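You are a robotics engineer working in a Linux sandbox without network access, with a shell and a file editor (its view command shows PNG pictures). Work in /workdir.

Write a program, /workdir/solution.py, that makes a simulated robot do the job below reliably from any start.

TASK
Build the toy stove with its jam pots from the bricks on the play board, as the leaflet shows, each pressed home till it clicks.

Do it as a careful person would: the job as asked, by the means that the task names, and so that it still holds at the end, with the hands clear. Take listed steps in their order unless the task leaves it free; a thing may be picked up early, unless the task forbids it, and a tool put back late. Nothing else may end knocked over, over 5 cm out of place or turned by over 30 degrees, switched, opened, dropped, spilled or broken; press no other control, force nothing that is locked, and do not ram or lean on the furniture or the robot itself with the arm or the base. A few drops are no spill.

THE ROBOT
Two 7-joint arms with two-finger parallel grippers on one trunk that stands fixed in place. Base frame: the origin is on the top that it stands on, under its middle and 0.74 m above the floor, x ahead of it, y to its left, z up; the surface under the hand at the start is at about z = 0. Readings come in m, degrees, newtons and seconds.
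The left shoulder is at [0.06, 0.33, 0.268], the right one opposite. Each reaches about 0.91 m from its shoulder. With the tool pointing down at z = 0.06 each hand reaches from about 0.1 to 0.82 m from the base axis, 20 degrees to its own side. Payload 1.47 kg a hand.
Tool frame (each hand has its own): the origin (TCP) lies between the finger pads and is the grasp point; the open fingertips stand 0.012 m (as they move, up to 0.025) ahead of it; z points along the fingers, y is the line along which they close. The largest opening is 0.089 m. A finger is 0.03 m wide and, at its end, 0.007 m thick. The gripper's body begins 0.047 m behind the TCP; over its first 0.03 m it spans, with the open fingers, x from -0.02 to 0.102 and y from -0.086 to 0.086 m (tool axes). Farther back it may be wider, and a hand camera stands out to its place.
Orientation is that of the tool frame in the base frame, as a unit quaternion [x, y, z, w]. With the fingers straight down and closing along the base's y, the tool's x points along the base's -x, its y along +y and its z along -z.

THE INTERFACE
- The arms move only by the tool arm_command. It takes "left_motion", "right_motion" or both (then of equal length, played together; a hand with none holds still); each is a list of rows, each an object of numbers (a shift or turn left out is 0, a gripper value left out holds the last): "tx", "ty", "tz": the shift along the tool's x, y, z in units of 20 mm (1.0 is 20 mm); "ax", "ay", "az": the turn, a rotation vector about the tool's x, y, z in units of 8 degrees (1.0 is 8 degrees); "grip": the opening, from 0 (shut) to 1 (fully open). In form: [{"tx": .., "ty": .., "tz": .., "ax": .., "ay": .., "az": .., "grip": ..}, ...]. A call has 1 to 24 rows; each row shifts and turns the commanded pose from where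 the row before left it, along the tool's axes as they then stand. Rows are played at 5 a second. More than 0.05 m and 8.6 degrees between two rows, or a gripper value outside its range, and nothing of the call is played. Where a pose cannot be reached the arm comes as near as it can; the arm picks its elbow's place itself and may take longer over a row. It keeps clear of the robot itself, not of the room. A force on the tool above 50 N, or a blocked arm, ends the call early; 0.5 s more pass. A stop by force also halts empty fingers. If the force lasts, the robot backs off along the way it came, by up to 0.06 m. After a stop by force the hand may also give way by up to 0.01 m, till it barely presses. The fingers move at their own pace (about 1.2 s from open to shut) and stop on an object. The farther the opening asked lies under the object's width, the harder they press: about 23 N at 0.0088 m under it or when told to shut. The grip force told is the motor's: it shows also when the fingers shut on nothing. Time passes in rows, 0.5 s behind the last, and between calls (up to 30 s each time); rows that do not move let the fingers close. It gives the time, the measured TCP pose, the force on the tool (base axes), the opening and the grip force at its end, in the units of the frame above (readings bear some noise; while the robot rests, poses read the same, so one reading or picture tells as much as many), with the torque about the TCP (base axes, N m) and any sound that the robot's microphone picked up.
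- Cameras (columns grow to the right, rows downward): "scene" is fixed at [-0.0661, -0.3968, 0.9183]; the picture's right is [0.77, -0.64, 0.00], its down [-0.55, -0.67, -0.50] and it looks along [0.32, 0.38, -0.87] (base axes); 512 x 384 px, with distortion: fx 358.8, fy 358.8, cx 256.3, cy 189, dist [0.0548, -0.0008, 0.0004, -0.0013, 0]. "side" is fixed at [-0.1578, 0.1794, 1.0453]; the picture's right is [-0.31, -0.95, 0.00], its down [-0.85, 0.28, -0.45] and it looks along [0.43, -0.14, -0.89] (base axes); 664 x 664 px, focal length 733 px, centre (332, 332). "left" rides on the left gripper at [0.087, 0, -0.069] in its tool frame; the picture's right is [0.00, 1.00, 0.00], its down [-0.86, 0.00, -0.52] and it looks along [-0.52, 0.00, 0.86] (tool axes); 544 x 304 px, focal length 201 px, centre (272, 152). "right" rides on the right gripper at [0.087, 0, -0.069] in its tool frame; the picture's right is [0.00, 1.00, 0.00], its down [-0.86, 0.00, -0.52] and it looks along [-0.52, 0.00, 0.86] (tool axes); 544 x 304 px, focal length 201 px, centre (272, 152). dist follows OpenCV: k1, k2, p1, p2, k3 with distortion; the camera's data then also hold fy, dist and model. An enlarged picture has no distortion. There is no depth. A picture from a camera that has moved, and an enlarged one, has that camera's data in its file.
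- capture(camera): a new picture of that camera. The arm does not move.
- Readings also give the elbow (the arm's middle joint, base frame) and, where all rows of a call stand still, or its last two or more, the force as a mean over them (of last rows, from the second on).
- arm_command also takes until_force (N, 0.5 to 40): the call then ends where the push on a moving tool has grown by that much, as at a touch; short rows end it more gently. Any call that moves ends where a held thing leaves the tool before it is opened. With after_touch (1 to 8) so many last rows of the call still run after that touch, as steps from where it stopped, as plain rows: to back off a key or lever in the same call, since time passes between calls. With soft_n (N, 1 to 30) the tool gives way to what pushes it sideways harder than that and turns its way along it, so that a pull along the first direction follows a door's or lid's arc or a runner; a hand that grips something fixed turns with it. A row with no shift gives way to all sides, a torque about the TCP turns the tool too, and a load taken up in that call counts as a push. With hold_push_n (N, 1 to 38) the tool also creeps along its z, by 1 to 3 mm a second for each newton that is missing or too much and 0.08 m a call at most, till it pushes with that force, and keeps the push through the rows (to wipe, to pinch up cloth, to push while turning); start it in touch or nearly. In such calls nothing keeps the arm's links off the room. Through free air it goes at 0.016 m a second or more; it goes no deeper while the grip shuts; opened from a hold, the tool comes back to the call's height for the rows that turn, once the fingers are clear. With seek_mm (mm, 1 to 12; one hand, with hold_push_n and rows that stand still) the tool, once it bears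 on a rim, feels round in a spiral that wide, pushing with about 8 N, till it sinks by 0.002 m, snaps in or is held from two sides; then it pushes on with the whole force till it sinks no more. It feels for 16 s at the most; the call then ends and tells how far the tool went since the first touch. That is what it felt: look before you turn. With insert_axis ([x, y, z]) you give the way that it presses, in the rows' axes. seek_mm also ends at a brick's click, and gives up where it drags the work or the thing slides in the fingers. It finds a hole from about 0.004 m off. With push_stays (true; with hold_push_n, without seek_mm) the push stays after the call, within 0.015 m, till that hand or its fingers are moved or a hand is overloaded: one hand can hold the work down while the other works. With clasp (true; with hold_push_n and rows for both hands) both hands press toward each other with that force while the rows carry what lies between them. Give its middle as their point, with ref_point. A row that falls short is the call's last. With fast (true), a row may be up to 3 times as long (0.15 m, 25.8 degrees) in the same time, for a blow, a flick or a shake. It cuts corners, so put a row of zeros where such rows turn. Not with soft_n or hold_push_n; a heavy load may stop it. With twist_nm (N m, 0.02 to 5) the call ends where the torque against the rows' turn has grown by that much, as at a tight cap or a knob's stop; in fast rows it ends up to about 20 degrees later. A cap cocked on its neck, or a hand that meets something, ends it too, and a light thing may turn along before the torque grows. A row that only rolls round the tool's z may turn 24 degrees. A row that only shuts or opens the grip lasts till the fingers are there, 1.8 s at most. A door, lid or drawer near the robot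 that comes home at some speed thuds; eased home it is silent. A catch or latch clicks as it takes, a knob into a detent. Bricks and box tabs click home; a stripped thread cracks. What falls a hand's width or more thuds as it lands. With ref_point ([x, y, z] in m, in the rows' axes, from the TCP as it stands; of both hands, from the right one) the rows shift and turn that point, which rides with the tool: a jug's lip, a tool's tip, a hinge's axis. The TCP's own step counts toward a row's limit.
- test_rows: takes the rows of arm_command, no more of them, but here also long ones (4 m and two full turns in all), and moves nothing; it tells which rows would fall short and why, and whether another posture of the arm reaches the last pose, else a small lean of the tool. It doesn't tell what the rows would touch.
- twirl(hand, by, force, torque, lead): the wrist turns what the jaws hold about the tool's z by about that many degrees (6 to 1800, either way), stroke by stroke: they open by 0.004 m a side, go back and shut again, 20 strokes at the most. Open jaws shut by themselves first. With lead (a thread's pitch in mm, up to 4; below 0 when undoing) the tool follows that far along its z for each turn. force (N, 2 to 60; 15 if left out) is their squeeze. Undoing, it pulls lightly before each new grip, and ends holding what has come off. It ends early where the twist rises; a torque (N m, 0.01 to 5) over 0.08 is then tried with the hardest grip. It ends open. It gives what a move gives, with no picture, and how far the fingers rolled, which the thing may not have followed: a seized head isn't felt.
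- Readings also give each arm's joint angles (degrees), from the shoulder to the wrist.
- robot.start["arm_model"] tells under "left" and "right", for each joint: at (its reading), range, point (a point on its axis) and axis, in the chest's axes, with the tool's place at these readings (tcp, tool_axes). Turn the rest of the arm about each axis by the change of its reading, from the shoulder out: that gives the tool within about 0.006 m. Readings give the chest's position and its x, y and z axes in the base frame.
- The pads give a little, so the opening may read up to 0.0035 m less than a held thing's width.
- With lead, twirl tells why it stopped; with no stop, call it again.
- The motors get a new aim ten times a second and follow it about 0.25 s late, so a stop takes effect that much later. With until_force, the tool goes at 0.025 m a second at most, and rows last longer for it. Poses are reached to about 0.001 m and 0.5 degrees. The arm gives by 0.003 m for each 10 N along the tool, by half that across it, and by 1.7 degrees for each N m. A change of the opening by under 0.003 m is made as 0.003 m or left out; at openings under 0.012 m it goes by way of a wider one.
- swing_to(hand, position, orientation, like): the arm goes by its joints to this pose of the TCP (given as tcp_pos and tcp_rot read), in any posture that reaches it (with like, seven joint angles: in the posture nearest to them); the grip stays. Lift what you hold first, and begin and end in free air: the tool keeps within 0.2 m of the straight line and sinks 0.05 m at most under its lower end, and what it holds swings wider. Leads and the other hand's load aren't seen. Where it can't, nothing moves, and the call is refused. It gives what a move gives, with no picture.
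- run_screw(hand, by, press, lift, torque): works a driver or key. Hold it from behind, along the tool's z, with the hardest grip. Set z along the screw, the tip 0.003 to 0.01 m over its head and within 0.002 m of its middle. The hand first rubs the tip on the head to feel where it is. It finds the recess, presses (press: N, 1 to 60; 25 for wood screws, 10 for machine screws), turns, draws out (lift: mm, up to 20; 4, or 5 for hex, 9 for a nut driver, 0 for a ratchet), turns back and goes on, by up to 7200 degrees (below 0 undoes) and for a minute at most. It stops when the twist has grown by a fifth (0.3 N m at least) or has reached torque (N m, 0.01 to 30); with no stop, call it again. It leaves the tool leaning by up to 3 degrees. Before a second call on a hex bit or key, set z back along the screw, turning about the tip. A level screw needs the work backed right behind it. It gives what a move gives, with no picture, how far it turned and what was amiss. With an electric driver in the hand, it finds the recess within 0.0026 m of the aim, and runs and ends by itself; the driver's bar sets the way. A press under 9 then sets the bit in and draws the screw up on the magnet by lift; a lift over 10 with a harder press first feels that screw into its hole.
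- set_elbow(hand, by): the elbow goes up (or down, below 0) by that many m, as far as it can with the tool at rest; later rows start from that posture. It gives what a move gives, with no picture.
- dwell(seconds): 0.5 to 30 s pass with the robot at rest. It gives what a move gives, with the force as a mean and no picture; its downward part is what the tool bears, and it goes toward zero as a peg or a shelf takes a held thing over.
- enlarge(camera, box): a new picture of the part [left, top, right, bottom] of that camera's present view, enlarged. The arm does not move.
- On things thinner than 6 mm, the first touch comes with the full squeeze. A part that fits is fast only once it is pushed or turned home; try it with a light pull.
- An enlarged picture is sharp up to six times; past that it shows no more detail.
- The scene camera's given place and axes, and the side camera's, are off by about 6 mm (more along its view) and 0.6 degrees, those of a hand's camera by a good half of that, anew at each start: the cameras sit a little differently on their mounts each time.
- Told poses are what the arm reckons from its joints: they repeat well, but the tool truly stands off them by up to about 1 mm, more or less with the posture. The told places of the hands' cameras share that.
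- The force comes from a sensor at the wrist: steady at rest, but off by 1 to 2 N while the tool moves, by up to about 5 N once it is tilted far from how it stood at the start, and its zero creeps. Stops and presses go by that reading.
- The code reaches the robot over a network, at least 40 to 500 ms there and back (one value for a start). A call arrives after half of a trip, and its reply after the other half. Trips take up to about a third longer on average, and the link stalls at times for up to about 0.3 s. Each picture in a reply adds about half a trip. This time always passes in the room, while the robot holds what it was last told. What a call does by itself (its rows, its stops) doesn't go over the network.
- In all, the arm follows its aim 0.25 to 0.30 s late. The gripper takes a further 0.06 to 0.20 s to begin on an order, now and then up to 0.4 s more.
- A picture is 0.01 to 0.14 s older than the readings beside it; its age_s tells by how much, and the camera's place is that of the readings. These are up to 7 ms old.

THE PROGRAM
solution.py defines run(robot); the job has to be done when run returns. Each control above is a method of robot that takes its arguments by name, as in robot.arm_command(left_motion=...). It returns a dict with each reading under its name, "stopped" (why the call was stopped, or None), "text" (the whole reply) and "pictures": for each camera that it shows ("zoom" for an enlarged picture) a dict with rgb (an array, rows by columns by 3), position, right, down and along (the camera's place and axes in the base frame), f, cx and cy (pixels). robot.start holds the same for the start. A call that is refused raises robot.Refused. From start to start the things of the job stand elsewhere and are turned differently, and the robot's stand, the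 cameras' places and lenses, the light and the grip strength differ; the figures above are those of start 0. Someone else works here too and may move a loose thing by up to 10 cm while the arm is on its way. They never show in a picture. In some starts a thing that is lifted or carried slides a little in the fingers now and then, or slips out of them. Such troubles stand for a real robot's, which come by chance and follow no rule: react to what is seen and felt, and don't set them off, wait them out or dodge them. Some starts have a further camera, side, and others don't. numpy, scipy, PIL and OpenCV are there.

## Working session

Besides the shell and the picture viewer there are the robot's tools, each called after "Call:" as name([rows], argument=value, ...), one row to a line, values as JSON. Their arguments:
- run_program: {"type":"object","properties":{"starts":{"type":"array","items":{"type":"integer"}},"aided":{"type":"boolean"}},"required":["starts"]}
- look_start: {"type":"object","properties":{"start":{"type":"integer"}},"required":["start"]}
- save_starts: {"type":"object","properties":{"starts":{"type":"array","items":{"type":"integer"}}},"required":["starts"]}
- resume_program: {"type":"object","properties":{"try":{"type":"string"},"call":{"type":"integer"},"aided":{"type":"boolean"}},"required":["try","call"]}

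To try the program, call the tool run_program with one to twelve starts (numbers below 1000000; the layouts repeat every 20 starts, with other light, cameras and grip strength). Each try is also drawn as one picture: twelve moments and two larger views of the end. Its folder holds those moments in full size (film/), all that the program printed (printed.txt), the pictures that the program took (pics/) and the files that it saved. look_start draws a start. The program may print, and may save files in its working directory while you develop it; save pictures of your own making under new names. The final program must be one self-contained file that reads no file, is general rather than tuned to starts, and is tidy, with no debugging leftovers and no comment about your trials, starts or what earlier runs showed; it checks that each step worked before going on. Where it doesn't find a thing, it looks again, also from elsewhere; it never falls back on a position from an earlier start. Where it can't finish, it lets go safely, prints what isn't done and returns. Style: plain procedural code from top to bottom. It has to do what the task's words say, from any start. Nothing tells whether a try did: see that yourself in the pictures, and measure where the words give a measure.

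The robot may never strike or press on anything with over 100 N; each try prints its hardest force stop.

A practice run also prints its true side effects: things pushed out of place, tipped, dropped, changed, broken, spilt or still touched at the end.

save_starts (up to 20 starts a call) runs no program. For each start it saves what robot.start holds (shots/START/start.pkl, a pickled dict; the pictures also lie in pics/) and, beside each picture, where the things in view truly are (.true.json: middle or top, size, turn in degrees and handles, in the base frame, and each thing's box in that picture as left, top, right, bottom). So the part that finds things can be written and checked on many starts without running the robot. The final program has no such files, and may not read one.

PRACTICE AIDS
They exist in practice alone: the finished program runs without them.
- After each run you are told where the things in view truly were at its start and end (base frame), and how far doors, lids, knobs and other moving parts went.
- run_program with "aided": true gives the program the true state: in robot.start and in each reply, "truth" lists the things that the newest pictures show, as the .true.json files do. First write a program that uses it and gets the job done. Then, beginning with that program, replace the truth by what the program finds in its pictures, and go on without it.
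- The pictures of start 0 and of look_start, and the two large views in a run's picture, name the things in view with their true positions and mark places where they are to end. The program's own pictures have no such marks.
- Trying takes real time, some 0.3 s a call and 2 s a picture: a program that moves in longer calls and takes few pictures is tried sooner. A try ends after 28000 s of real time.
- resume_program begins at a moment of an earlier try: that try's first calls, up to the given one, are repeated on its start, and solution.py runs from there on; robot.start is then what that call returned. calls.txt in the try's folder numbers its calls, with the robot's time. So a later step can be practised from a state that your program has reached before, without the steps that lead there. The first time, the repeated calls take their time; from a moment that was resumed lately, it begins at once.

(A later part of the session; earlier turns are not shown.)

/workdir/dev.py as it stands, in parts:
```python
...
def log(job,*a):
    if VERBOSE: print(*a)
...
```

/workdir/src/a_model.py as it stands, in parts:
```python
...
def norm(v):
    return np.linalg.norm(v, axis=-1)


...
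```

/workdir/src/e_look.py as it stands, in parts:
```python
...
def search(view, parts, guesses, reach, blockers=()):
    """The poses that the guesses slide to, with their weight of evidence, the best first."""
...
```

```bash
cd /workdir && cat src/y_run.py src/z_dev.py build.sh dev.py simplan.py chk.py; ls runs
```

```text
# ---------------------------------------------------------------- the job


def new_job(robot):
    start = robot.start
    job = {"robot": robot, "read": start, "model": [("base plate", np.eye(4))], "loose": [], "tones": {}, "held": {},
           "plate": spin("z", -90), "centre": np.array([0.28, 0.0]), "board": np.zeros(CELLS.shape[:2], bool),
           "slant of seen": np.full(CELLS.shape[:2], np.inf), "slant of bare": np.full(CELLS.shape[:2], np.inf),
           "shoulder": {}, "roll sense": {}, "mount": {}, "lens": {}, "correction": {}, "parking": {},
           "cleared": np.zeros(CELLS.shape[:2], bool), "clicks": 0, "busy": None, "tried": [], "unfit": [], "last seen": None}
    for hand in HANDS:
        arm, view = start["arm_model"][hand], make_view(start["pictures"][hand])
        job["shoulder"][hand] = np.add(arm["point"][0], start["chest position"])[:2]
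        job["roll sense"][hand] = -np.sign(np.dot(arm["axis"][6], arm["tool_axes"][2]))
        job["mount"][hand] = inverse(tool_pose(job, hand)) @ view["T"]
        job["lens"][hand] = {key: view[key] for key in ("f", "centre", "size")}
        job["correction"][hand] = np.eye(4)
    update_room(job)
    return job


def stand_aside(job, hand):
    side = HANDS[hand]
    goal = parking_pose(job, hand, side * (PARKED + max(side * job["centre"][1], 0)))
    return arrived(job, hand, goal) or sweep(job, hand, goal)


def get_ready(job):
    """With each hand in turn: find the base plate, calibrate the camera on it, and look over that side."""
    for hand, side in HANDS.items():
        for shift, yaw in ((0.03, 90), (-0.08, 0), (0.15, 90), (0.03, 0), (-0.2, 90)):
            stand_aside(job, other_hand(hand))
            place = np.array([0.29, job["centre"][1] + side * shift, LOOKOUT])
            sweep(job, hand, downward(pushed_out(job, hand, place), side * yaw), OPENING)
            if spot_plate(job, hand):
                job["centre"] = job["plate"][:2, 3]
                stand_aside(job, other_hand(hand))
                if calibrate(job, hand):
                    break
        else:
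            return False
        for distance in (0.03, 0.25, 0.5):
            place = np.array([0.31, job["centre"][1] + side * distance, LOOKOUT])
            if sweep(job, hand, downward(pushed_out(job, hand, place), side * 90)):
                glance(job, hand)
        job["busy"] = hand
    for hand, side in HANDS.items():
        job["parking"][hand] = in_the_open(job, hand, parking_pose(job, hand, job["centre"][1] + side * PARKED))
    return True


def in_the_way(job, step, bricks):
    """The other loose bricks that lie close to these or to the step's seat."""
    places = [brick["T"][:2, 3] for brick in bricks] + [(job["plate"] @ seat_of(step))[:2, 3]]
    return [brick for brick in job["loose"] if (brick["colour"], brick["shape"]) != step[:2]
            and norm(places - brick["T"][:2, 3]).min() < 0.08]


def build_step(job, step):
    job["tried"], job["unfit"] = [], []
    for _ in range(14):
        bricks = [brick for brick in job["loose"] if (brick["colour"], brick["shape"]) == step[:2]]
        if not bricks:
            job["cleared"][:] = False
            if not hunt(job, lambda: step[:2] in [(brick["colour"], brick["shape"]) for brick in job["loose"]]):
                return False
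            continue
        holds = seat_holds(job, step, bricks)
        plan = direct_plan(job, step, bricks, holds) or (relay_plan(job, bricks) if holds else None)
        if plan is None and in_the_way(job, step, bricks):
            plan = relay_plan(job, in_the_way(job, step, bricks))
        if plan is None:
            log(job, "no plan")  #D
            job["tried"], job["unfit"], job["last seen"] = [], [], bricks[0]["T"][:3, 3]
            forget(job, bricks[0])
            continue
        hand = plan["hand"]
        log(job, "plan", hand, "direct" if plan["placing"] is not None else "RELAY", plan["brick"]["colour"], "cost %.2f" % plan["cost"], "tool", fmt(plan["tool"]), "H", fmt(plan["hold"]["H"]))  #D
        if not pick_up(job, plan):
            continue
        if plan["placing"] is not None and fit_on(job, hand, step, plan["placing"]):
            return True
        if hand in job["held"]:
            put_down(job, hand, step, holds)
        if hand in job["held"]:
            if holding(job, hand, job["held"][hand]):
                return False
            log(job, "LOST")  #D
            job["last seen"] = tool_pose(job, hand)[:3, 3]
            del job["held"][hand]
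            move(job, hand, [raised(tool_pose(job, hand), 0.15)])
    return False


def run(robot):
    job = new_job(robot)
    if get_ready(job):
        hunt(job, lambda: not missing(job))
        log(job, "MISSING", missing(job), len(job["loose"]))  #D
        pickle.dump({k: v for k, v in job.items() if k != "robot"}, open("job.pkl", "wb"))  #D
        for step in STEPS[:DEV_STEPS]:
            log(job, "STEP", len(job["model"]), step)  #D
            if not build_step(job, step):
                break
            job["model"].append((step[1], seat_of(step)))
    for hand in HANDS:
        park(job, hand)
    for colour, shape, *_ in STEPS[len(job["model"]) - 1:DEV_STEPS]:
        print("Not built in:", colour, shape)


import re, pickle, time, os  #D
np.set_printoptions(suppress=True, linewidth=200)  #D
def fmt(T): return '%s %s' % (np.round(T[:3, 3] * 1000, 1), np.round(Rotation.from_matrix(T[:3, :3]).as_euler('xyz', degrees=True), 1))  #D
def log(job, *a):  #D
    with open('log.txt', 'a') as f: print('%6.1f' % job['read']['t'], *a, file=f)  #D
def trace(job, h, n, options):  #D
    r = job['read']; std = ('t:', 'left_', 'right_', 'chest')  #D
    extra = [l[:160] for l in r['text'].split('\n') if not l.startswith(std) and 'joints allow' not in l]  #D
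    y, lean = yaw_and_lean(tool_pose(job, h))  #D
    log(job, '    >', h[0], n, options or '', np.round(np.array(r[h + '_tcp_pos']) * 1000, 1), 'yaw %.1f lean %.1f' % (y, np.degrees(norm(lean))), 'F', r[h + '_contact_force'], 'w %.1f %.0f' % (r[h + '_gripper_width'] * 1000, r[h + '_grasp_force']), np.round(r[h + '_joint angles']).astype(int), *extra)  #D
def keep(job, view):  #D
    job['pictures'] = job.get('pictures', 0) + 1  #D
    os.makedirs('views', exist_ok=True)  #D
    data = {k: view[k] for k in ('T', 'told', 'f', 'centre', 'fingers', 'hand')}; data['rgb'] = np.uint8(view['rgb'])  #D
    data['job'] = {k: job[k] for k in ('plate', 'model', 'loose', 'tones', 'shoulder', 'correction', 'read') if k in job}  #D
    pickle.dump(data, open('views/%03d.pkl' % job['pictures'], 'wb'))  #D
    log(job, '    picture', job['pictures'], view['hand'], 'zoom %.1f' % (view['f'] / 201))  #D
DEV_STEPS = 0  #D
_run = run  #D
def run(robot):  #D
    import traceback  #D
    try: _run(robot)  #D
    except Exception: open('log.txt', 'a').write(traceback.format_exc()); print('CRASH')  #D
#!/bin/bash
# build.sh [final] : src/*.py -> solution.py (final: without the lines marked #D)
cd /workdir
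if [ "$1" = final ]; then cat $(ls src/*.py | grep -v z_dev) | grep -v '#D$' > solution.py; else cat src/*.py > solution.py; fi
python3 -m py_compile solution.py && wc -l solution.py
import json,glob,numpy as np,cv2,time,sys,re
for _f in sorted(glob.glob('/workdir/src/*.py')): exec(compile(open(_f).read(),_f,'exec'))
def loadpic(f):
    p=json.load(open(f[:-4]+'.json')); p={k:(np.array(v) if isinstance(v,list) else v) for k,v in p.items()}
    p['rgb']=cv2.imread(f)[...,::-1].copy(); return p
def draw(view,parts,T,blockers=(),k=2,img=None,col=(0,255,255)):
    if img is None: img=cv2.resize(np.clip(view['rgb']*1.4,0,255).astype('u1')[...,::-1],None,fx=k,fy=k,interpolation=cv2.INTER_CUBIC)
    rows=visible_edges(parts,T,view['T'][:3,3],blockers,max(0.0008,2*pixel_size(view,T[:3,3])))
    px,_=project_edges(view,rows,T)
    for p in ((px+0.5)*k-0.5): cv2.circle(img,(int(round(p[0])),int(round(p[1]))),0 if k<2 else 1,col,-1)
    return img
def grid(ims,cols,out='/workdir/v/a.png'):
    h=max(i.shape[0] for i in ims); w=max(i.shape[1] for i in ims)
    W=np.zeros((h*((len(ims)+cols-1)//cols),w*cols,3),'u1')
    for n,i in enumerate(ims): W[h*(n//cols):h*(n//cols)+i.shape[0],w*(n%cols):w*(n%cols)+i.shape[1]]=i
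    cv2.imwrite(out,W)
def fmt(T):
    return '%s rv %s'%(np.round(T[:3,3]*1000,2),np.round(Rotation.from_matrix(T[:3,:3]).as_euler('xyz',degrees=True),2))
np.set_printoptions(suppress=True,linewidth=200)
import pickle
def loadview(run,n):
    d=pickle.load(open(f'/workdir/runs/{run}/views/{n:03d}.pkl','rb'))
    T=d['told']
    pic={'rgb':d['rgb'],'position':T[:3,3],'right':T[:3,0],'down':T[:3,1],'along':T[:3,2],'f':d['f'],'cx':d['centre'][0]+0.5,'cy':d['centre'][1]+0.5}
    v=make_view(pic,inverse(T)@d['T']); v['fingers']=d['fingers']; v['hand']=d['hand']
    return v,d['job']
def log(job,*a):
    if VERBOSE: print(*a)
VERBOSE=True
def bgr(v,g=1.3): return np.clip(v['rgb']*g,0,255).astype('u1')[...,::-1].copy()
def heat(x,a,b): return cv2.applyColorMap(np.clip((x-a)/(b-a)*255,0,255).astype('u1'),cv2.COLORMAP_TURBO)
from dev import *
import dev
dev.VERBOSE=False
def desc(job,plan):
    y,lean=yaw_and_lean(plan['tool'])
    return '%s c%.1f at %s lean %.0f roll %.0f r %.2f'%(plan['hand'][0],plan['cost'],np.round(plan['tool'][:2,3],2),np.degrees(norm(lean)),wrist_roll(job,plan['hand'],plan['tool']),norm(wrist_offset(job,plan['hand'],plan['tool'])))
full='-v' in sys.argv
for run in [a for a in sys.argv[1:] if a!='-v']:
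    job=pickle.load(open(run+'/job.pkl','rb')); t0=time.time(); print(run)
    for step in STEPS:
        job['tried']=[]
        for k in range(6):
            bricks=[b for b in job['loose'] if (b['colour'],b['shape'])==step[:2]]
            t=time.time(); holds=seat_holds(job,step,bricks)
            plan=direct_plan(job,step,bricks,holds)
            if plan:
                job['busy']=plan['hand']
                G=plan['placing']
                if full or plan['cost']>6.5 or k: print('  ',step[:2],desc(job,plan),'| holds',len(holds),'place',np.round(G[:3,3]*1000,1),'yaw %.0f'%yaw_and_lean(G)[0],'%.1fs'%(time.time()-t))
                forget(job,plan['brick']); break
            plan=relay_plan(job,bricks)
            if not plan: print('  ',step[:2],'NO PLAN',len(holds),[fmt(b['T']) for b in bricks]); forget(job,bricks[0]); break
            job['busy']=plan['hand']; forget(job,plan['brick'])
            hold=dict(plan['hold'],colour=step[0]); t1=time.time()
            rest=resting_plan(job,plan['hand'],hold,step,holds)
            if not rest: print('  ',step[:2],'NO REST',desc(job,plan)); break
            T=rest['tool']@hold['H']
            print('  ',step[:2],'RELAY',desc(job,plan),'->',fmt(T),'c%.1f'%rest['cost'],'%.1fs %.1fs'%(t1-t,time.time()-t1))
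            T=pose((0,0,-apply(T,surface_points(step[1]))[:,2].min()+cell_value(job['floor'],T[:3,3])))@T
            job['loose'].append({'colour':step[0],'shape':step[1],'T':T})
        job['model'].append((step[1],seat_of(step)))
    print('   time %.1f'%(time.time()-t0))
from dev import *
import os
TR=json.load(open('truth.json'))
NM={'two-by-three brick':'2x3 brick','three-by-three building plate':'3x3 plate','one-by-six brick':'1x6 brick','one-by-two brick':'1x2 brick'}
for run in sys.argv[1:]:
    s=int(run.split('start')[1])%20
    if not os.path.exists(run+'/job.pkl'): print(run,'NO JOB'); continue
    j=pickle.load(open(run+'/job.pkl','rb')); out=[]; worst=0
    for t in TR[str(s)][1:]:
        w=t['name'].replace('dark ','').split(' ',1); sh=NM.get(w[1],w[1])
        if w[0]=='red' and sh=='round brick': sh='small round brick'
        c=[(norm(middle_of(b['shape'],b['T'])[:2]-t['centre'][:2]),b) for b in j['loose']]
        d,b=min(c,key=lambda x:x[0])
        if d>0.005 or b['colour']!=w[0] or b['shape']!=sh or abs(tilt_of(b['T'])-t['tilt'])>4: out.append((t['name'],t['centre'],t['tilt'],'->',round(d*1000),b['colour'],b['shape'],round(tilt_of(b['T']))))
        else: worst=max(worst,d)
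    print(run[5:],len(j['loose']),'missing',missing(j),'worst %.1f'%(worst*1000),'min merit %.2f'%min(b['merit'] for b in j['loose']),*out)
002_start2
003_start2
004_start1
005_start1
006_start1
007_start2
007_start7
008_start13
008_start18
009_start11
009_start13
009_start18
009_start8
010_start0
011_start11
011_start12
011_start13
011_start14
011_start15
011_start16
011_start19
011_start3
011_start6
011_start7
011_start8
011_start9
```

```bash
cd /workdir && sed -i 's/^DEV_STEPS = 0/DEV_STEPS = 16/' src/z_dev.py && ./build.sh
```

```text
1719 solution.py
```

Call:
run_program(starts=[0], aided=true)

```text
start 0: the program ran to its end; ended at 532 s after 280 calls; force stops 0; side effects: none; picture: runs/012_start0/film.png
truly, at the start (base frame, m): green base plate middle [0.301, 0.061, 0.011], turned -90.0 degrees; black two-by-three brick middle [0.248, 0.491, 0.012], turned -169.0 degrees; white two-by-three brick middle [0.448, 0.021, 0.018], turned -14.0 degrees; white two-by-three brick middle [0.456, 0.338, 0.018], turned 153.0 degrees; orange two-by-three brick middle [0.486, -0.22, 0.018], turned -1.0 degrees; white two-by-three brick middle [0.121, 0.428, 0.012], turned 123.0 degrees; white two-by-three brick middle [0.388, 0.416, 0.015], turned 74.0 degrees; dark grey three-by-three building plate middle [0.414, -0.243, 0.011], turned 6.0 degrees; dark grey three-by-three building plate middle [0.298, -0.052, 0.011], turned 81.0 degrees; white one-by-six brick middle [0.245, -0.19, 0.018], turned 101.0 degrees; purple round brick middle [0.163, -0.033, 0.012], turned 157.0 degrees; blue round brick middle [0.506, 0.162, 0.018], turned 96.0 degrees; red round plate middle [0.096, -0.217, 0.005], turned -117.0 degrees; blue round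 brick middle [0.087, 0.177, 0.012], turned -69.0 degrees; yellow one-by-two brick middle [0.398, 0.218, 0.018], turned 22.0 degrees; black round plate middle [0.35, -0.26, 0.011], turned -179.0 degrees
truly, at the end (base frame, m): green base plate middle [0.303, 0.06, 0.011], turned -91.0 degrees; black two-by-three brick middle [0.295, 0.06, 0.024], turned -1.0 degrees; white two-by-three brick middle [0.294, 0.028, 0.024], turned 179.0 degrees; white two-by-three brick middle [0.457, 0.338, 0.018], turned 153.0 degrees; orange two-by-three brick middle [0.295, 0.06, 0.043], turned 179.0 degrees; white two-by-three brick middle [0.295, 0.092, 0.043], turned 179.0 degrees; white two-by-three brick middle [0.295, 0.092, 0.024], turned -1.0 degrees; dark grey three-by-three building plate middle [0.415, -0.243, 0.011], turned 6.0 degrees; dark grey three-by-three building plate middle [0.298, -0.052, 0.011], turned 81.0 degrees; white one-by-six brick middle [0.245, -0.19, 0.018], turned 101.0 degrees; purple round brick middle [0.163, -0.033, 0.012], turned 157.0 degrees; blue round brick middle [0.506, 0.162, 0.018], turned 96.0 degrees; red round plate middle [0.096, -0.217, 0.005], turned -117.0 degrees; blue round brick middle [0.087, 0.177, 0.012], turned -69.0 degrees; yellow one-by-two brick middle [0.398, 0.218, 0.018], turned 22.0 degrees; black round plate middle [0.35, -0.26, 0.011], turned -179.0 degrees
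Not built in: white 2x3 brick
Not built in: grey 3x3 plate
Not built in: grey 3x3 plate
Not built in: white 1x6 brick
Not built in: purple round brick
Not built in: blue round brick
Not built in: red round plate
Not built in: blue round brick
Not built in: yellow 1x2 brick
Not built in: black round plate
Not built in: red small round brick
```

View /workdir/runs/012_start0/film.png

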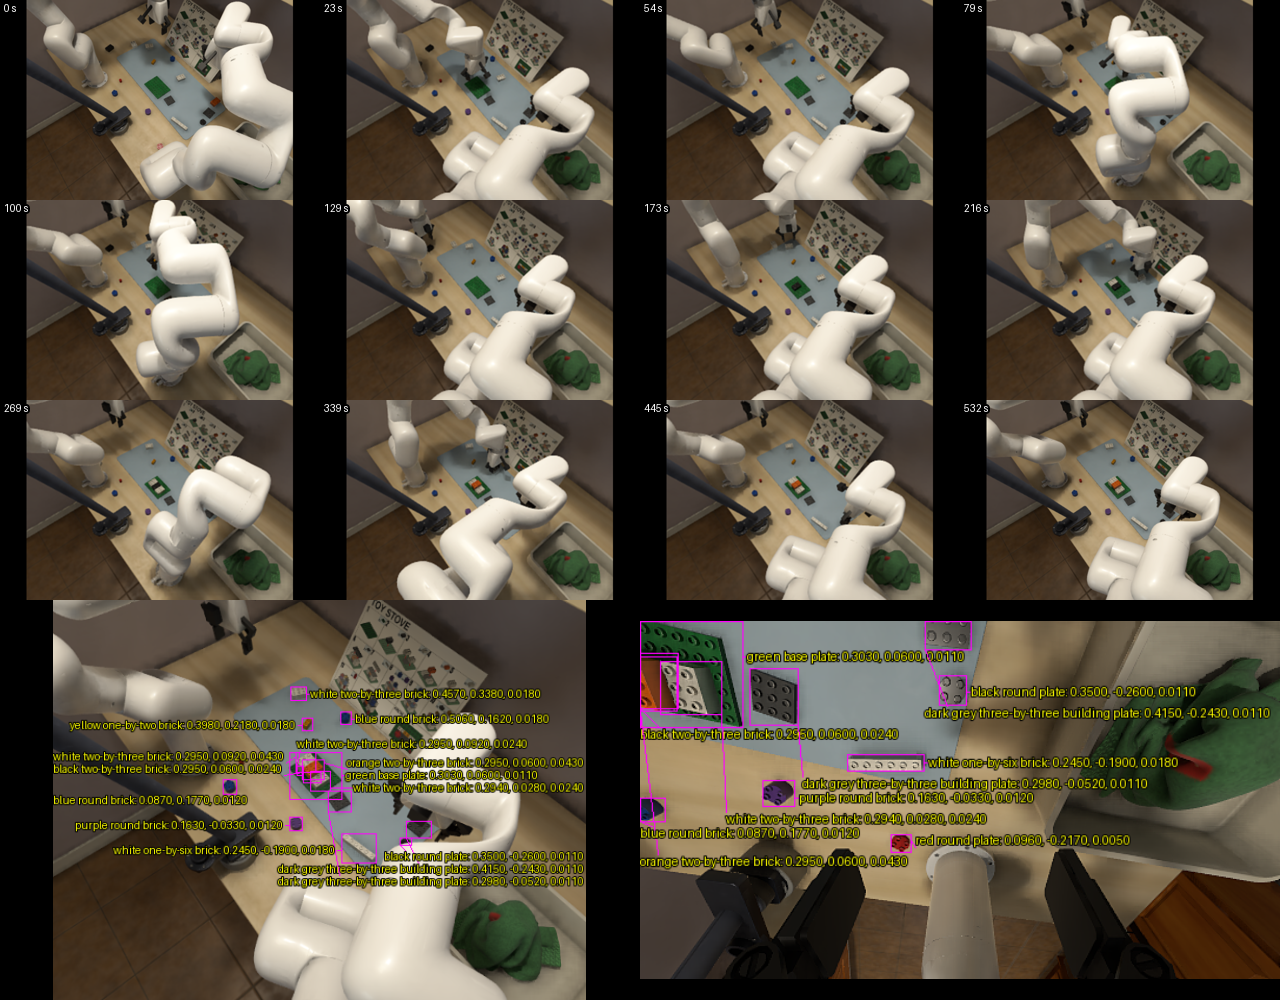

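```bash
cd /workdir && sed -n '/MISSING/,$p' runs/012_start0/log.txt | cut -c1-230 | head -90
```

```text
 120.0 MISSING [] 16
 120.0 STEP 1 ('black', '2x3 brick', 3, 1, 0, 90)
 120.0 plan left direct black cost 2.38 tool [246.5 491.1  31.4] [180.    0.  101.1] H [ 0.   0.  31.4] [180.   0.  90.]
 124.9     > r 13  [ 299.9 -278.5  249.9] yaw -168.1 lean 0.3 F [0.0, 0.1, -0.1] w 88.8 0 [ 22 -48  -7 151  -6  77   6]
 128.9     > l 13  [246.3 491.4  90.3] yaw -79.2 lean 0.3 F [0.2, 0.1, 0.4] w 56.0 0 [-39 -33  -3 171  -2  41  61]
 128.9     picture 35 left zoom 2.7
 128.9   found black 2x3 brick [247.1 490.8   0. ] [ 0.   0.  11.2] raw z -0.1 m 0.73 [ 0.01  0.11  0.4  -0.06 -0.03 -0.   -2.38 -2.01 -1.64]
 128.9   again [ 0.6 -0.4  0. ] [0.  0.  0.1]
 131.0     > l 2  [247.3 490.   71.6] yaw -78.8 lean 0.3 F [0.2, 0.3, 0.3] w 56.0 0 [-39 -28  -2 172  -2  36  62]
 133.8     > l 2 {'until_force': 6} [247.4 491.2  31.6] yaw -78.8 lean 0.3 F [0.3, 0.1, 0.4] w 56.0 0 [-39 -16  -2 174  -2  23  62]
 136.2     > l 1  [247.3 491.2  31.9] yaw -78.7 lean 0.1 F [0.3, 0.4, 0.2] w 47.6 22 [-39 -17  -2 174  -2  23  62]
 137.5     > l 2  [247.1 490.7  60.9] yaw -78.7 lean 0.0 F [0.2, 0.2, 0.1] w 47.6 23 [-39 -26  -2 173  -2  32  62]
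 143.8     > l 24  [287.1 122.4  90.3] yaw 110.9 lean 0.5 F [0.1, 0.6, 0.4] w 47.6 22 [ 37 -18   6 160   3  37 -29]
 145.7     > l 5  [293.2  61.   80.1] yaw 89.8 lean 0.4 F [0.0, 0.2, 0.1] w 47.6 22 [ 42  -6   8 152   2  34 -42]
 145.7     picture 36 left zoom 2.2
 145.7   hold [ 1.  -0.9 -0.6] [0.  0.1 0.4] q 0.72 H [-1.3  0.8 32.2] [179.9   0.1  89.6]
 145.7     picture 37 left zoom 1.3
 145.7   plate [300.7  60.8   5.9] [  0.   -0.1 -90.2] q 0.76 outline 0.000
 148.4     > l 2  [293.1  59.   75.2] yaw 89.4 lean 0.6 F [0.1, 0.3, 0.2] w 47.6 22 [ 42  -5   8 152   0  33 -42]
 150.5     > l 2 {'until_force': 6} [293.3  60.6  52.9] yaw 89.4 lean 0.2 F [0.3, 0.1, 0.2] w 47.6 23 [ 41  -1   8 152   0  29 -42]
 150.5     picture 38 left zoom 1.8
 150.5   hold [-0.3  0.1  0.7] [-0.4 -0.   0. ] q 0.55 H [-1.2  0.4 31.5] [179.5   0.1  89.6]
 150.5   plate [300.8  60.6   6. ] [  0.    0.1 -90.2] q 0.72 outline 0.000
 150.5   hover [-0.1 -1.1  8.9] [-0.2 -0.2 -0.1]
 152.8     > l 2  [293.7  59.3  49.7] yaw 89.4 lean 0.2 F [0.1, 0.0, 0.0] w 47.6 22 [ 41   0   8 152   0  28 -42]
 152.8   before [-0.5  0.2  5.7] [-0.2 -0.2 -0.1]
 155.4     > l 13 {'until_force': 20} [293.9  58.8  48.3] yaw 89.4 lean 0.1 F [0.0, 0.1, 1.1] w 47.6 22 [ 41   0   8 152   0  28 -41] stopped in row 8 (left hand): the force on the tool changed by as much as was asked; the command
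 155.4   after False [-0.7  0.6  4.3] [-0.5 -0.2 -0.1]
 156.7     > l 2  [292.6  60.   55.8] yaw 89.4 lean 1.0 F [0.1, 0.0, 0.1] w 47.6 22 [ 41  -2   8 153   1  28 -42]
 158.1     > l 2 {'until_force': 6} [293.1  59.8  52.4] yaw 89.4 lean 0.6 F [0.2, 0.0, 0.1] w 47.6 22 [ 41  -1   8 152   1  28 -42]
 158.1     picture 39 left zoom 1.8
 158.1   hold [ 0.4 -0.1  0. ] [-0.6 -0.1  0.1] q 0.60 H [-1.3  0.8 31.5] [178.9   0.2  89.5]
 158.1   plate [300.9  60.5   6.1] [  0.1   0.1 -90.2] q 0.74 outline 0.000
 158.1   hover [ 0.5 -0.2  8.3] [-0.3 -0.3  0.1]
 160.5     > l 2  [293.3  59.7  48.9] yaw 89.4 lean 1.0 F [0.1, 0.3, 0.1] w 47.6 22 [ 41  -1   8 153   1  27 -42]
 160.5   before [0.1 0.  4.8] [-0.1  0.1  0.1]
 163.6     > l 13 {'until_force': 20} [293.4  59.8  44.1] yaw 89.4 lean 0.6 F [0.0, 0.5, 0.0] w 47.6 22 [ 41   0   8 153   1  26 -42] heard: click stopped in row 11 (left hand): the force on the tool changed by as much as was aske
 163.6   after True [ 0.2 -0.2  0. ] [-0.4 -0.3  0.1]
 164.9     > l 1  [293.6  59.5  44. ] yaw 89.4 lean 0.6 F [0.2, 0.3, 0.2] w 55.7 0 [ 41   0   8 153   1  26 -42]
 166.5     > l 3  [293.4  59.9  94.1] yaw 89.4 lean 0.9 F [0.3, 0.3, 0.2] w 55.7 0 [ 41  -9   8 151   3  36 -44]
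 166.5     picture 40 left zoom 2.0
 166.5   plate [301.2  60.    6.3] [  0.1   0.1 -90.5] q 0.80 outline 0.000
 166.5   proud [ 0.  -0.   0.1] [-0.3  0.1  0.2] q 0.65
 166.5 STEP 2 ('white', '2x3 brick', 1, 1, 0, 90)
 166.5 plan left direct white cost 2.16 tool [453.8 336.6  37.4] [180.    0.   63.2] H [ 2.5  0.  31.4] [-180.    0.  -90.]
 173.3     > l 21  [453.6 336.7  98.2] yaw -117.0 lean 0.2 F [0.0, -0.1, 0.3] w 55.7 0 [  3  -2  -4 143   0  39  62]
 173.3     picture 41 left zoom 2.7
 173.3   found black 2x3 brick [455.7 337.9   6. ] [  0.    0.  153.3] raw z 6.0 m 0.73 [ 0.03  0.06  0.08 -0.04 -0.03 -0.02 -0.93 -0.35 -0.09]
 173.3   again [-1.1  0.4  0. ] [0.  0.  0.1]
 173.3 plan left direct white cost 2.16 tool [384.6 420.1  34.7] [172.2  -1.6 -15. ] H [ 2.5  0.  31.4] [180.   0. -90.]
 178.3     > l 13  [384.5 428.6  94.3] yaw 165.4 lean 7.6 F [0.3, 0.1, 0.4] w 55.7 0 [  0 -10 -20 151   5  41 -39]
 178.3     picture 42 left zoom 2.7
 178.3   found white 2x3 brick [387.1 414.4   3.6] [-1.8  7.5 74.7] raw z 3.9 m 0.69 [ 0.06  0.09  0.12 -0.03 -0.02 -0.01 -0.76 -0.52 -0.21]
 178.3   again [-0.6 -0.5 -0.2] [-0.1 -0.2 -0.1]
 180.4     > l 2  [384.9 424.2  74.4] yaw 164.6 lean 7.8 F [0.2, 0.1, 0.3] w 55.7 0 [  1  -7 -21 152   8  37 -42]
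 183.1     > l 2 {'until_force': 6} [385.5 419.5  34.5] yaw 164.6 lean 7.8 F [0.4, 0.2, 0.3] w 55.7 0 [  2   1 -20 153  16  29 -47]
 185.4     > l 1  [385.4 419.5  34.6] yaw 164.6 lean 7.8 F [0.4, 0.0, 0.4] w 47.6 22 [  2   1 -20 153  16  29 -47]
 186.8     > l 2  [384.8 424.1  64.4] yaw 164.6 lean 7.8 F [0.2, 0.0, 0.2] w 47.6 22 [  1  -5 -21 153  10  35 -43]
 190.9     > l 14  [295.3  92.9  88. ] yaw 89.7 lean 0.3 F [0.2, 0.1, 0.3] w 47.6 23 [ 37 -12   8 155   3  36 -48]
 190.9     picture 43 left zoom 2.2
 190.9   hold [-0.2 -0.6 -0.2] [-0.5  0.4  0.2] q 0.78 H [ 2.5  0.6 31.5] [179.4  -0.3 -90.4]
 190.9     picture 44 left zoom 1.2
 190.9   plate [301.4  60.2   6.1] [ -0.    0.  -90.4] q 0.71 outline 0.030
 193.8     > l 2  [294.1  96.3  83.7] yaw 89.2 lean 0.9 F [0.3, 0.2, 0.1] w 47.6 22 [ 37 -11   9 156   2  36 -47]
 196.2     > l 2 {'until_force': 6} [293.9  97.1  51.6] yaw 89.2 lean 0.7 F [0.4, 0.1, 0.2] w 47.6 22 [ 36  -5   9 157   0  28 -46]
 196.2     picture 45 left zoom 1.7
 196.2   hold [ 0.1 -0.4  0.2] [ 0.2 -0.1  0.1] q 0.66 H [ 2.9  0.4 31.3] [179.7  -0.2 -90.5]
 196.2   plate [301.4  59.8   6.1] [  0.1  -0.2 -90.5] q 0.76 outline 0.000
 196.2   hover [0.  2.3 7.9] [ 0.4 -0.1  0.2]
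 198.4     > l 2  [294.5  95.1  49.2] yaw 88.7 lean 0.3 F [0.2, 0.3, 0.3] w 47.6 22 [ 37  -5   9 157   1  28 -47]
 198.4   before [0.5 0.1 5.5] [ 0.1  0.  -0.3]
 201.3     > l 13 {'until_force': 20} [294.2  94.8  43.7] yaw 88.7 lean 0.4 F [0.1, 0.5, 0.3] w 47.6 22 [ 36  -3   9 157   1  26 -46] heard: click stopped in row 10 (left hand): the force on the tool changed by as much as was aske
 201.3   after True [ 0.2 -0.1 -0. ] [ 0.2  0.1 -0.3]
 203.2     > l 1  [294.2  94.8  43.7] yaw 88.7 lean 0.4 F [0.4, 0.1, 0.4] w 55.7 0 [ 36  -4   9 158   1  26 -46]
 204.7     > l 3  [294.4  95.3  93.8] yaw 88.7 lean 0.6 F [0.2, 0.2, 0.2] w 55.7 0 [ 37 -13   9 156   3  37 -48]
 204.7     picture 46 left zoom 1.9
 204.7   plate [301.6  60.    6.1] [ -0.   -0.1 -91.1] q 0.76 outline 0.000
 204.7   proud [ 0.  -0.  -0.1] [0.3 0.  0.2] q 0.85
 204.7 STEP 3 ('white', '2x3 brick', 5, 1, 0, 90)
 204.7 plan left direct white cost 2.39 tool [448.   24.   37.4] [180.    0.   75.9] H [-2.5  0.  31.4] [-180.    0.  -90.]
 212.3     > l 24  [448.6  24.   96. ] yaw -103.8 lean 0.5 F [0.2, 0.2, 0.3] w 55.7 0 [ 33  15   5 121  -2  44 116]
 213.5     > l 1  [448.7  24.1  96.1] yaw -104.0 lean 0.5 F [0.3, 0.1, 0.3] w 55.7 0 [ 33  15   5 121  -2  44 116]
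 213.5     picture 47 left zoom 2.7
 213.5   found white 2x3 brick [447.8  21.    6. ] [  0.    0.  165.8] raw z 5.9 m 0.74 [-0.02  0.04  0.06 -0.03 -0.02 -0.02 -0.7  -0.54 -0.27]
 213.5   again [-0.5  0.5  0. ] [ 0.   0.  -0.1]
 215.5     > l 2  [448.   23.1  77.4] yaw -104.0 lean 0.2 F [0.2, 0.1, 0.5] w 55.7 0 [ 34  17   5 122  -2  41 116]
 218.3     > l 2 {'until_force': 6} [448.6  24.   37.4] yaw -104.0 lean 0.2 F [0.1, 0.0, 0.3] w 55.7 0 [ 34  22   4 123  -3  35 116]
 220.3     > l 1  [448.6  24.   37.7] yaw -104.3 lean 0.1 F [0.2, 0.0, 0.5] w 47.6 23 [ 34  22   4 123  -3  35 116]
 221.6     > l 2  [448.4  24.1  67.6] yaw -104.3 lean 0.1 F [0.2, 0.2, 0.0] w 47.6 22 [ 34  18   5 122  -2  39 116]
 227.8     > l 24  [292.9  24.6  88.9] yaw 89.2 lean 0.2 F [0.6, 0.1, 0.4] w 47.6 22 [ 30  -2  22 145   1  37 -39]
```

```bash
cd /workdir && python3 - <<'E'
from dev import *
TR=json.load(open('truth.json'))
import glob,collections
rows=collections.defaultdict(list)
for f in glob.glob('runs/01[012]*/log.txt'):
    s=int(f.split('start')[1].split('/')[0])%20
    for l in open(f):
        m=re.search(r'found (\w+) (.*?) \[(.*?)\] \[(.*?)\].*\[(.*?)\]',l)
        if not m: continue
        p=np.array(m.group(3).split(),float)/1000
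        t=min(TR[str(s)][1:],key=lambda t:norm(p[:2]-t['centre'][:2]))
        if norm(p[:2]-t['centre'][:2])>0.015: name='red small'
        else: name=t['name']
        rows[name].append(np.array(m.group(5).split(),float))
for k,v in sorted(rows.items()):
    v=np.array(v); print('%-40s'%k,len(v)); print('    min',v.min(0)); print('    max',v.max(0))
E
```

```text
black round plate                        17
    min [-0.26 -0.11 -0.07 -0.06 -0.04 -0.03 -2.25 -1.85 -1.62]
    max [ 0.03  0.06  0.17 -0.01 -0.    0.02 -1.5  -1.03 -0.76]
black two-by-three brick                 15
    min [-0.28 -0.1  -0.06 -0.07 -0.05 -0.02 -2.38 -2.01 -1.77]
    max [ 0.07  0.14  0.5  -0.04 -0.03  0.04 -1.15 -0.88 -0.71]
blue round brick                         29
    min [-1.61 -1.46 -1.22 -0.19 -0.16 -0.13 -1.61 -1.35 -1.22]
    max [-0.96 -0.82 -0.24 -0.1  -0.08 -0.03 -0.92 -0.63 -0.42]
dark grey three-by-three building plate  30
    min [-0.17 -0.14 -0.1  -0.06 -0.05 -0.04 -1.71 -1.38 -1.25]
    max [-0.03 -0.    0.02 -0.03 -0.02 -0.01 -0.86 -0.49 -0.16]
orange two-by-three brick                15
    min [ 0.73  1.33  1.54 -0.14 -0.03  0.05 -1.74 -1.48 -0.77]
    max [ 1.55  2.05  2.32  0.04  0.24  0.37 -0.57 -0.43 -0.35]
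purple round brick                       14
    min [-0.55 -0.48 -0.44 -0.68 -0.6  -0.44 -1.8  -1.49 -1.33]
    max [-0.33 -0.27  0.01 -0.49 -0.41 -0.26 -1.05 -0.74 -0.57]
red round brick                          1
    min [ 0.39  0.72  1.34 -0.69 -0.51 -0.38 -1.04 -0.82 -0.59]
    max [ 0.39  0.72  1.34 -0.69 -0.51 -0.38 -1.04 -0.82 -0.59]
red round plate                          14
    min [ 0.67  0.79  1.   -0.78 -0.71 -0.57 -2.32 -1.92 -1.72]
    max [ 1.23  1.56  1.75 -0.47 -0.34 -0.27 -1.42 -0.7  -0.38]
red small                                18
    min [-0.19 -0.17 -0.03 -0.8  -0.62 -0.55 -2.14 -1.7  -1.5 ]
    max [ 1.3   1.58  2.19  0.11  0.47  0.75 -0.35 -0.22  0.41]
white one-by-six brick                   14
    min [-0.17 -0.07 -0.05 -0.03 -0.03 -0.02 -0.41 -0.18  0.14]
    max [-0.01  0.06  0.24 -0.02 -0.01  0.01  0.04  0.53  0.65]
white two-by-three brick                 59
    min [-0.19 -0.12 -0.11 -0.04 -0.03 -0.02 -0.93 -0.65 -0.45]
    max [ 0.06  0.27  0.29 -0.02  0.01  0.02  0.2   0.54  0.71]
yellow one-by-two brick                  13
    min [ 0.43  1.29  1.53  0.02  0.32  0.4  -0.85 -0.64 -0.39]
    max [ 1.8   2.84  3.15  0.51  1.04  1.19 -0.44 -0.2  -0.04]
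```

```bash
cd /workdir && sed -n '/STEP 3/,$p' runs/012_start0/log.txt | grep -v '    >\|picture' | cut -c1-170 | head -70
```

```text
 204.7 STEP 3 ('white', '2x3 brick', 5, 1, 0, 90)
 204.7 plan left direct white cost 2.39 tool [448.   24.   37.4] [180.    0.   75.9] H [-2.5  0.  31.4] [-180.    0.  -90.]
 213.5   found white 2x3 brick [447.8  21.    6. ] [  0.    0.  165.8] raw z 5.9 m 0.74 [-0.02  0.04  0.06 -0.03 -0.02 -0.02 -0.7  -0.54 -0.27]
 213.5   again [-0.5  0.5  0. ] [ 0.   0.  -0.1]
 229.2   hold [-0.4 -0.3 -2.3] [-1.3 -0.1  0.5] q 0.78 H [-2.7  0.4 33.7] [178.5   0.1 -90.3]
 229.2   plate [301.1  60.3   6.3] [  0.1   0.1 -91.1] q 0.77 outline 0.000
 234.6   hold [-0.2 -0.3 -0.1] [-0.   0.  -0.3] q 0.78 H [-2.5  0.5 33.8] [178.5   0.1 -90.1]
 234.6   plate [301.1  60.    6.3] [  0.1   0.2 -91.1] q 0.67 outline 0.000
 234.6   hover [-0.9 -1.5  7.5] [-0.5  0.1 -0.3]
 236.8   before [0.3 0.1 5.5] [0.2 0.2 0.2]
 240.0   after False [-0.   0.2 -0. ] [0.5 0.2 0.2]
 243.1   plate [301.5  60.    6.3] [  0.1   0.1 -90.8] q 0.78 outline 0.000
 243.1   proud [ 0.  -0.   0.3] [0.7 0.2 0.2] q 0.80
 253.7   plate [301.4  59.7   6.3] [  0.    0.1 -90.8] q 0.76 outline 0.000
 253.7   proud [ 0.  -0.   0.1] [0.3 0.2 0.1] q 0.80
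 253.7 STEP 4 ('orange', '2x3 brick', 3, 1, 0.0192, 90)
 253.7 plan right direct orange cost 2.36 tool [ 486.5 -219.2   37.4] [180.    0.  -90.6] H [ 0.   0.  31.4] [180.   0. -90.]
 264.2   found orange 2x3 brick [ 486.8 -219.3    6. ] [ 0.   0.  -0.6] raw z 6.0 m 0.63 [ 1.3   1.63  1.86 -0.08  0.02  0.11 -1.74 -1.48 -0.7 ]
 264.2   again [ 0.3 -0.1  0. ] [ 0.  0. -0.]
 280.1   hold [ 0.  -0.7 -0.4] [-0.4 -0.1  0. ] q 0.73 H [ 0.2  0.3 31.1] [179.6   0.1 -90.1]
 280.1   plate [302.2  60.3   6. ] [ -0.1   0.1 -90.9] q 0.73 outline 0.000
 284.9   hold [-0.2 -0.2 -0. ] [0.  0.2 0.3] q 0.77 H [ 0.5  0.5 31.1] [179.7  -0.1 -90.3]
 284.9   plate [302.3  60.3   5.9] [ -0.    0.1 -90.9] q 0.74 outline 0.000
 284.9   hover [ 0.9 -0.1  7.9] [-0.   0.1  0.4]
 287.1   before [0.1 0.4 5.5] [-0.   0.1 -0.1]
 290.6   after True [-0.2 -0.2 -0.2] [ 0.1  0.2 -0.1]
 293.4   plate [302.3  60.3   6.1] [ -0.1   0.1 -91.1] q 0.76 outline 0.000
 293.4   proud [ 0.   0.  -0.2] [-0.7  0.  -0.1] q 0.74
 293.4 STEP 5 ('white', '2x3 brick', 1, 1, 0.0192, 90)
 293.4 plan left RELAY white cost 5.30 tool [130.6 434.7  29.1] [180.   35.   33.4] H [ 5.7  0.  31.5] [145.  -0. -90.]
 302.5   found white 2x3 brick [120.1 427.3   0. ] [  0.    0.  123.4] raw z 0.1 m 0.77 [-0.01  0.27  0.29 -0.03  0.01  0.02 -0.71 -0.65 -0.03]
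 302.5   again [-0.4 -0.5  0. ] [0. 0. 0.]
 312.1   hold [-0.3 -1.   0.1] [ 0.4 -0.1 -0.3] q 0.70 H [ 6.3 -0.2 31. ] [145.6   0.1 -90.1]
 317.7   hold [-0.1 -0.3  0.1] [0.1 0.4 1.1] q 0.72 H [ 6.5 -0.1 30.7] [145.7  -0.9 -90.8]
 323.6   found white 2x3 brick [461.8  91.7   6.2] [   0.1    0.1 -179.9] raw z 6.2 m 0.00 None
 323.6   found white 2x3 brick [461.7  91.1   6. ] [  0.   0. 179.] raw z 6.1 m 0.83 [-0.19 -0.17 -0.03 -0.03 -0.02 -0.02 -0.35 -0.29  0.41]
 323.6 plan left direct white cost 2.30 tool [461.8  93.6  37.4] [-180.    0.  -91.] H [ 2.5  0.  31.4] [180.   0.  90.]
 332.2   found white 2x3 brick [461.7  90.3   6. ] [  0.    0.  179.1] raw z 5.9 m 0.76 [-0.12  0.05  0.07 -0.03 -0.02 -0.02 -0.81 -0.51 -0.22]
 332.2   again [-0.   0.8  0. ] [0.  0.  0.2]
 343.3   hold [1.  0.2 0. ] [ 0.4 -0.2  0.6] q 0.78 H [ 2.9  0.5 31.3] [-179.7    0.1   89.8]
 343.3   plate [301.9  60.    6.3] [ -0.   -0.2 -91. ] q 0.67 outline 0.025
 348.6   hold [ 0.  -0.2 -0.3] [-0.2 -0.1 -0. ] q 0.69 H [ 2.7  0.6 31.6] [-179.9    0.2   89.8]
 348.6   plate [301.8  59.8   6.2] [ -0.   -0.2 -91.1] q 0.73 outline 0.000
 348.6   hover [-0.2 -1.5  7.7] [-0.5  0.1 -0.2]
 350.8   before [ 0.  -0.   5.3] [-0.1 -0.1 -0.2]
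 353.9   after True [ 0.   0.2 -0.3] [-0.1 -0.3 -0.1]
 357.1   plate [302.4  59.9   6.1] [ -0.   -0.2 -91. ] q 0.74 outline 0.000
 357.1   proud [ 0.  -0.  -0.3] [0.7 0.1 0.1] q 0.81
 357.1 STEP 6 ('white', '2x3 brick', 5, 1, 0.0192, 90)
 376.8   identify [ 352. -258.   14.] | round plate m0.67 q0.69 h0.00 o0.05 t0 | round brick m-0.58 q0.54 h0.00 o0.29 t3 | 1x2 brick m-0.85 q0.42 h0.11 o0.32 t0
 376.8   found black round plate [ 350.3 -260.1    6. ] [0.  0.  1.7] raw z 4.7 m 0.67 [-0.09 -0.04 -0.   -0.06 -0.04 -0.02 -2.11 -1.84 -1.6 ]
 384.3   identify [232.  71.  14.] | 2x3 brick m-0.29 q0.33 h0.51 o0.14 t4 | 2x3 brick m-0.30 q0.30 h0.50 o0.12 t8 | 3x3 plate m-0.36 q0.32 h0.59 o0.11 t4
 397.2   identify [ 370. -386.   14.] | 3x3 plate m-0.88 q0.13 h0.86 o0.34 t19 | round plate m-0.90 q0.16 h0.87 o0.40 t16 | 1x6 brick m-0.93 q0.22 h0.98 o0.45 t177
 412.7   identify [564. 307.  14.] | round plate m-0.21 q0.21 h0.02 o0.18 t172 | round plate m-0.23 q0.21 h0.01 o0.19 t7 | 3x3 plate m-0.25 q0.19 h0.02 o0.39 t173
 412.7   identify [734. 318.  14.] | round plate m-0.35 q0.19 h0.00 o0.25 t18 | round plate m-0.52 q0.15 h0.24 o0.27 t0 | 2x3 brick m-0.53 q0.20 h0.06 o0.54 t18
 432.1   identify [-29. 301.  14.] | round plate m-0.21 q0.24 h0.06 o0.46 t19 | round plate m-0.23 q0.23 h0.14 o0.30 t3 | 2x3 brick m-0.38 q0.29 h0.35 o0.46 t7
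 447.9   identify [ 348. -258.   14.] | round plate m0.70 q0.73 h0.00 o0.07 t0 | round brick m-0.66 q0.53 h0.00 o0.48 t0 | 1x2 brick m-0.90 q0.36 h0.12 o0.34 t5
 447.9   found black round plate [ 350.3 -259.1    6. ] [0.  0.  1.2] raw z 3.8 m 0.70 [-0.2  -0.11 -0.07 -0.06 -0.04 -0.02 -2.14 -1.79 -1.57]
 447.9   other arm gap 40
 454.3   identify [ 86. 176.  14.] | round brick m0.77 q0.81 h0.00 o0.08 t0 | 2x3 brick m-0.09 q0.36 h0.39 o0.17 t0 | 3x3 plate m-0.28 q0.28 h0.49 o0.17 t0
 454.3   found blue round brick [ 87.4 177.    0. ] [ 0.  0. 21.] raw z -0.9 m 0.77 [-0.96 -0.82 -0.24 -0.17 -0.16 -0.11 -0.98 -0.63 -0.51]
 454.3   identify [239. 119.  14.] | 2x3 brick m0.02 q0.27 h0.11 o0.36 t8 | 3x3 plate m-0.13 q0.35 h0.34 o0.20 t11 | 2x3 brick m-0.13 q0.26 h0.20 o0.41 t12
 454.3   other arm gap 39
 467.1   identify [ 414. -234.   14.] | 3x3 plate m0.77 q0.79 h0.00 o0.04 t0 | 2x3 brick m0.38 q0.66 h0.01 o0.35 t0 | round plate m0.32 q0.64 h0.00 o0.07 t0
 467.1   found grey 3x3 plate [ 415.3 -243.5    6. ] [0. 0. 6.] raw z 6.5 m 0.77 [-0.14 -0.11 -0.09 -0.05 -0.04 -0.03 -1.55 -1.   -0.87]
 496.2   identify [ 349. -259.   14.] | round plate m0.61 q0.62 h0.00 o0.04 t0 | round plate m0.48 q0.54 h0.02 o0.11 t9 | 1x6 brick m-0.41 q0.30 h0.50 o0.30 t6
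 496.2   found black round plate [ 350.3 -259.7    6. ] [0. 0. 1.] raw z 5.0 m 0.61 [-0.08 -0.05 -0.03 -0.05 -0.04 -0.03 -1.58 -1.41 -1.18]
 496.2   identify [ 558. -105.   14.] | 2x3 brick m-0.22 q0.19 h0.02 o0.35 t0 | round plate m-0.23 q0.22 h0.01 o0.42 t22 | round plate m-0.24 q0.18 h0.03 o0.31 t176
```

```bash
cd /workdir && awk '$1>=213 && $1<=254' runs/012_start0/log.txt | cut -c1-330; cat runs/012_start0/calls.txt | sed -n 105,135p | cut -c1-200
```

```text
 213.5     > l 1  [448.7  24.1  96.1] yaw -104.0 lean 0.5 F [0.3, 0.1, 0.3] w 55.7 0 [ 33  15   5 121  -2  44 116]
 213.5     picture 47 left zoom 2.7
 213.5   found white 2x3 brick [447.8  21.    6. ] [  0.    0.  165.8] raw z 5.9 m 0.74 [-0.02  0.04  0.06 -0.03 -0.02 -0.02 -0.7  -0.54 -0.27]
 213.5   again [-0.5  0.5  0. ] [ 0.   0.  -0.1]
 215.5     > l 2  [448.   23.1  77.4] yaw -104.0 lean 0.2 F [0.2, 0.1, 0.5] w 55.7 0 [ 34  17   5 122  -2  41 116]
 218.3     > l 2 {'until_force': 6} [448.6  24.   37.4] yaw -104.0 lean 0.2 F [0.1, 0.0, 0.3] w 55.7 0 [ 34  22   4 123  -3  35 116]
 220.3     > l 1  [448.6  24.   37.7] yaw -104.3 lean 0.1 F [0.2, 0.0, 0.5] w 47.6 23 [ 34  22   4 123  -3  35 116]
 221.6     > l 2  [448.4  24.1  67.6] yaw -104.3 lean 0.1 F [0.2, 0.2, 0.0] w 47.6 22 [ 34  18   5 122  -2  39 116]
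 227.8     > l 24  [292.9  24.6  88.9] yaw 89.2 lean 0.2 F [0.6, 0.1, 0.4] w 47.6 22 [ 30  -2  22 145   1  37 -39]
 229.2     > l 2  [292.9  24.5  86. ] yaw 89.0 lean 0.2 F [0.2, -0.1, 0.1] w 47.6 22 [ 30  -2  22 146   1  36 -39]
 229.2     picture 48 left zoom 2.2
 229.2   hold [-0.4 -0.3 -2.3] [-1.3 -0.1  0.5] q 0.78 H [-2.7  0.4 33.7] [178.5   0.1 -90.3]
 229.2     picture 49 left zoom 1.5
 229.2   plate [301.1  60.3   6.3] [  0.1   0.1 -91.1] q 0.77 outline 0.000
 232.3     > l 2  [293.1  22.7  82.5] yaw 88.5 lean 1.6 F [0.4, 0.2, 0.3] w 47.6 22 [ 30   0  23 144  -1  37 -37]
 234.6     > l 2 {'until_force': 6} [292.1  23.2  53.9] yaw 88.5 lean 1.1 F [0.2, 0.1, 0.2] w 47.6 23 [ 30   4  22 145  -4  32 -35]
 234.6     picture 50 left zoom 1.8
 234.6   hold [-0.2 -0.3 -0.1] [-0.   0.  -0.3] q 0.78 H [-2.5  0.5 33.8] [178.5   0.1 -90.1]
 234.6   plate [301.1  60.    6.3] [  0.1   0.2 -91.1] q 0.67 outline 0.000
 234.6   hover [-0.9 -1.5  7.5] [-0.5  0.1 -0.3]
 236.8     > l 2  [293.4  24.4  51.8] yaw 89.0 lean 1.9 F [0.5, -0.1, 0.3] w 47.6 23 [ 30   5  22 145  -5  32 -34]
 236.8   before [0.3 0.1 5.5] [0.2 0.2 0.2]
 240.0     > l 13 {'until_force': 20} [293.1  24.3  46.3] yaw 89.0 lean 2.2 F [-0.6, 0.5, 0.9] w 47.6 23 [ 31   6  22 145  -6  32 -33] stopped in row 12 (left hand): the force on the tool changed by as much as was asked; the commanded pose now lies on the row's line, as far along as the tool go
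 240.0   after False [-0.   0.2 -0. ] [0.5 0.2 0.2]
 241.5     > l 1  [293.4  24.1  46.3] yaw 89.2 lean 2.2 F [0.0, 0.1, 0.3] w 55.7 0 [ 30   6  22 145  -6  32 -33]
 243.1     > l 3  [292.8  24.9  96.5] yaw 89.0 lean 1.9 F [0.2, -0.1, 0.1] w 55.7 0 [ 30  -3  23 144   0  40 -38]
 243.1     picture 51 left zoom 2.0
 243.1   plate [301.5  60.    6.3] [  0.1   0.1 -90.8] q 0.78 outline 0.000
 243.1   proud [ 0.  -0.   0.3] [0.7 0.2 0.2] q 0.80
 245.9     > l 1  [292.8  24.9  96.3] yaw 89.0 lean 2.0 F [0.1, -0.1, 0.1] w 0.0 18 [ 30  -3  23 144   0  40 -38]
 248.2     > l 2 {'until_force': 6} [293.1  25.3  65.9] yaw 89.0 lean 0.0 F [0.1, -0.1, 0.3] w 0.0 19 [ 30   1  23 146  -1  32 -38]
 252.3     > l 16 {'until_force': 30} [293.5  25.4  60. ] yaw 89.0 lean 0.3 F [0.4, -0.3, 0.8] w 0.0 16 [ 30   2  23 146  -2  32 -37] heard: click stopped in row 16 (left hand): the force on the tool changed by as much as was asked; the commanded pose now lies on the row's line, as far along as the tool go
 253.7     > l 2  [292.   26.   94.8] yaw 89.0 lean 0.3 F [0.2, -0.1, 0.3] w 40.0 0 [ 30  -4  23 145   2  38 -40]
 253.7     picture 52 left zoom 2.0
 253.7   plate [301.4  59.7   6.3] [  0.    0.1 -90.8] q 0.76 outline 0.000
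 253.7   proud [ 0.  -0.   0.1] [0.3 0.2 0.1] q 0.80
 253.7 STEP 4 ('orange', '2x3 brick', 3, 1, 0.0192, 90)
 253.7 plan right direct orange cost 2.36 tool [ 486.5 -219.2   37.4] [180.    0.  -90.6] H [ 0.   0.  31.4] [180.   0. -90.]
105 180.4 s arm_command
106 183.1 s arm_command
107 185.4 s arm_command
108 186.8 s arm_command
109 187.2 s test_rows
110 190.9 s arm_command
111 191.3 s enlarge
112 191.9 s enlarge
113 193.8 s arm_command
114 196.2 s arm_command
115 196.6 s enlarge
116 198.4 s arm_command
117 201.3 s arm_command
118 203.2 s arm_command
119 204.7 s arm_command
120 205.1 s enlarge
121 206.6 s test_rows
122 212.3 s arm_command
123 213.5 s arm_command
124 213.8 s enlarge
125 215.5 s arm_command
126 218.3 s arm_command
127 220.3 s arm_command
128 221.6 s arm_command
129 222.1 s test_rows
130 227.8 s arm_command
131 229.2 s arm_command
132 229.6 s enlarge
133 230.6 s enlarge
134 232.3 s arm_command
135 234.6 s arm_command
```

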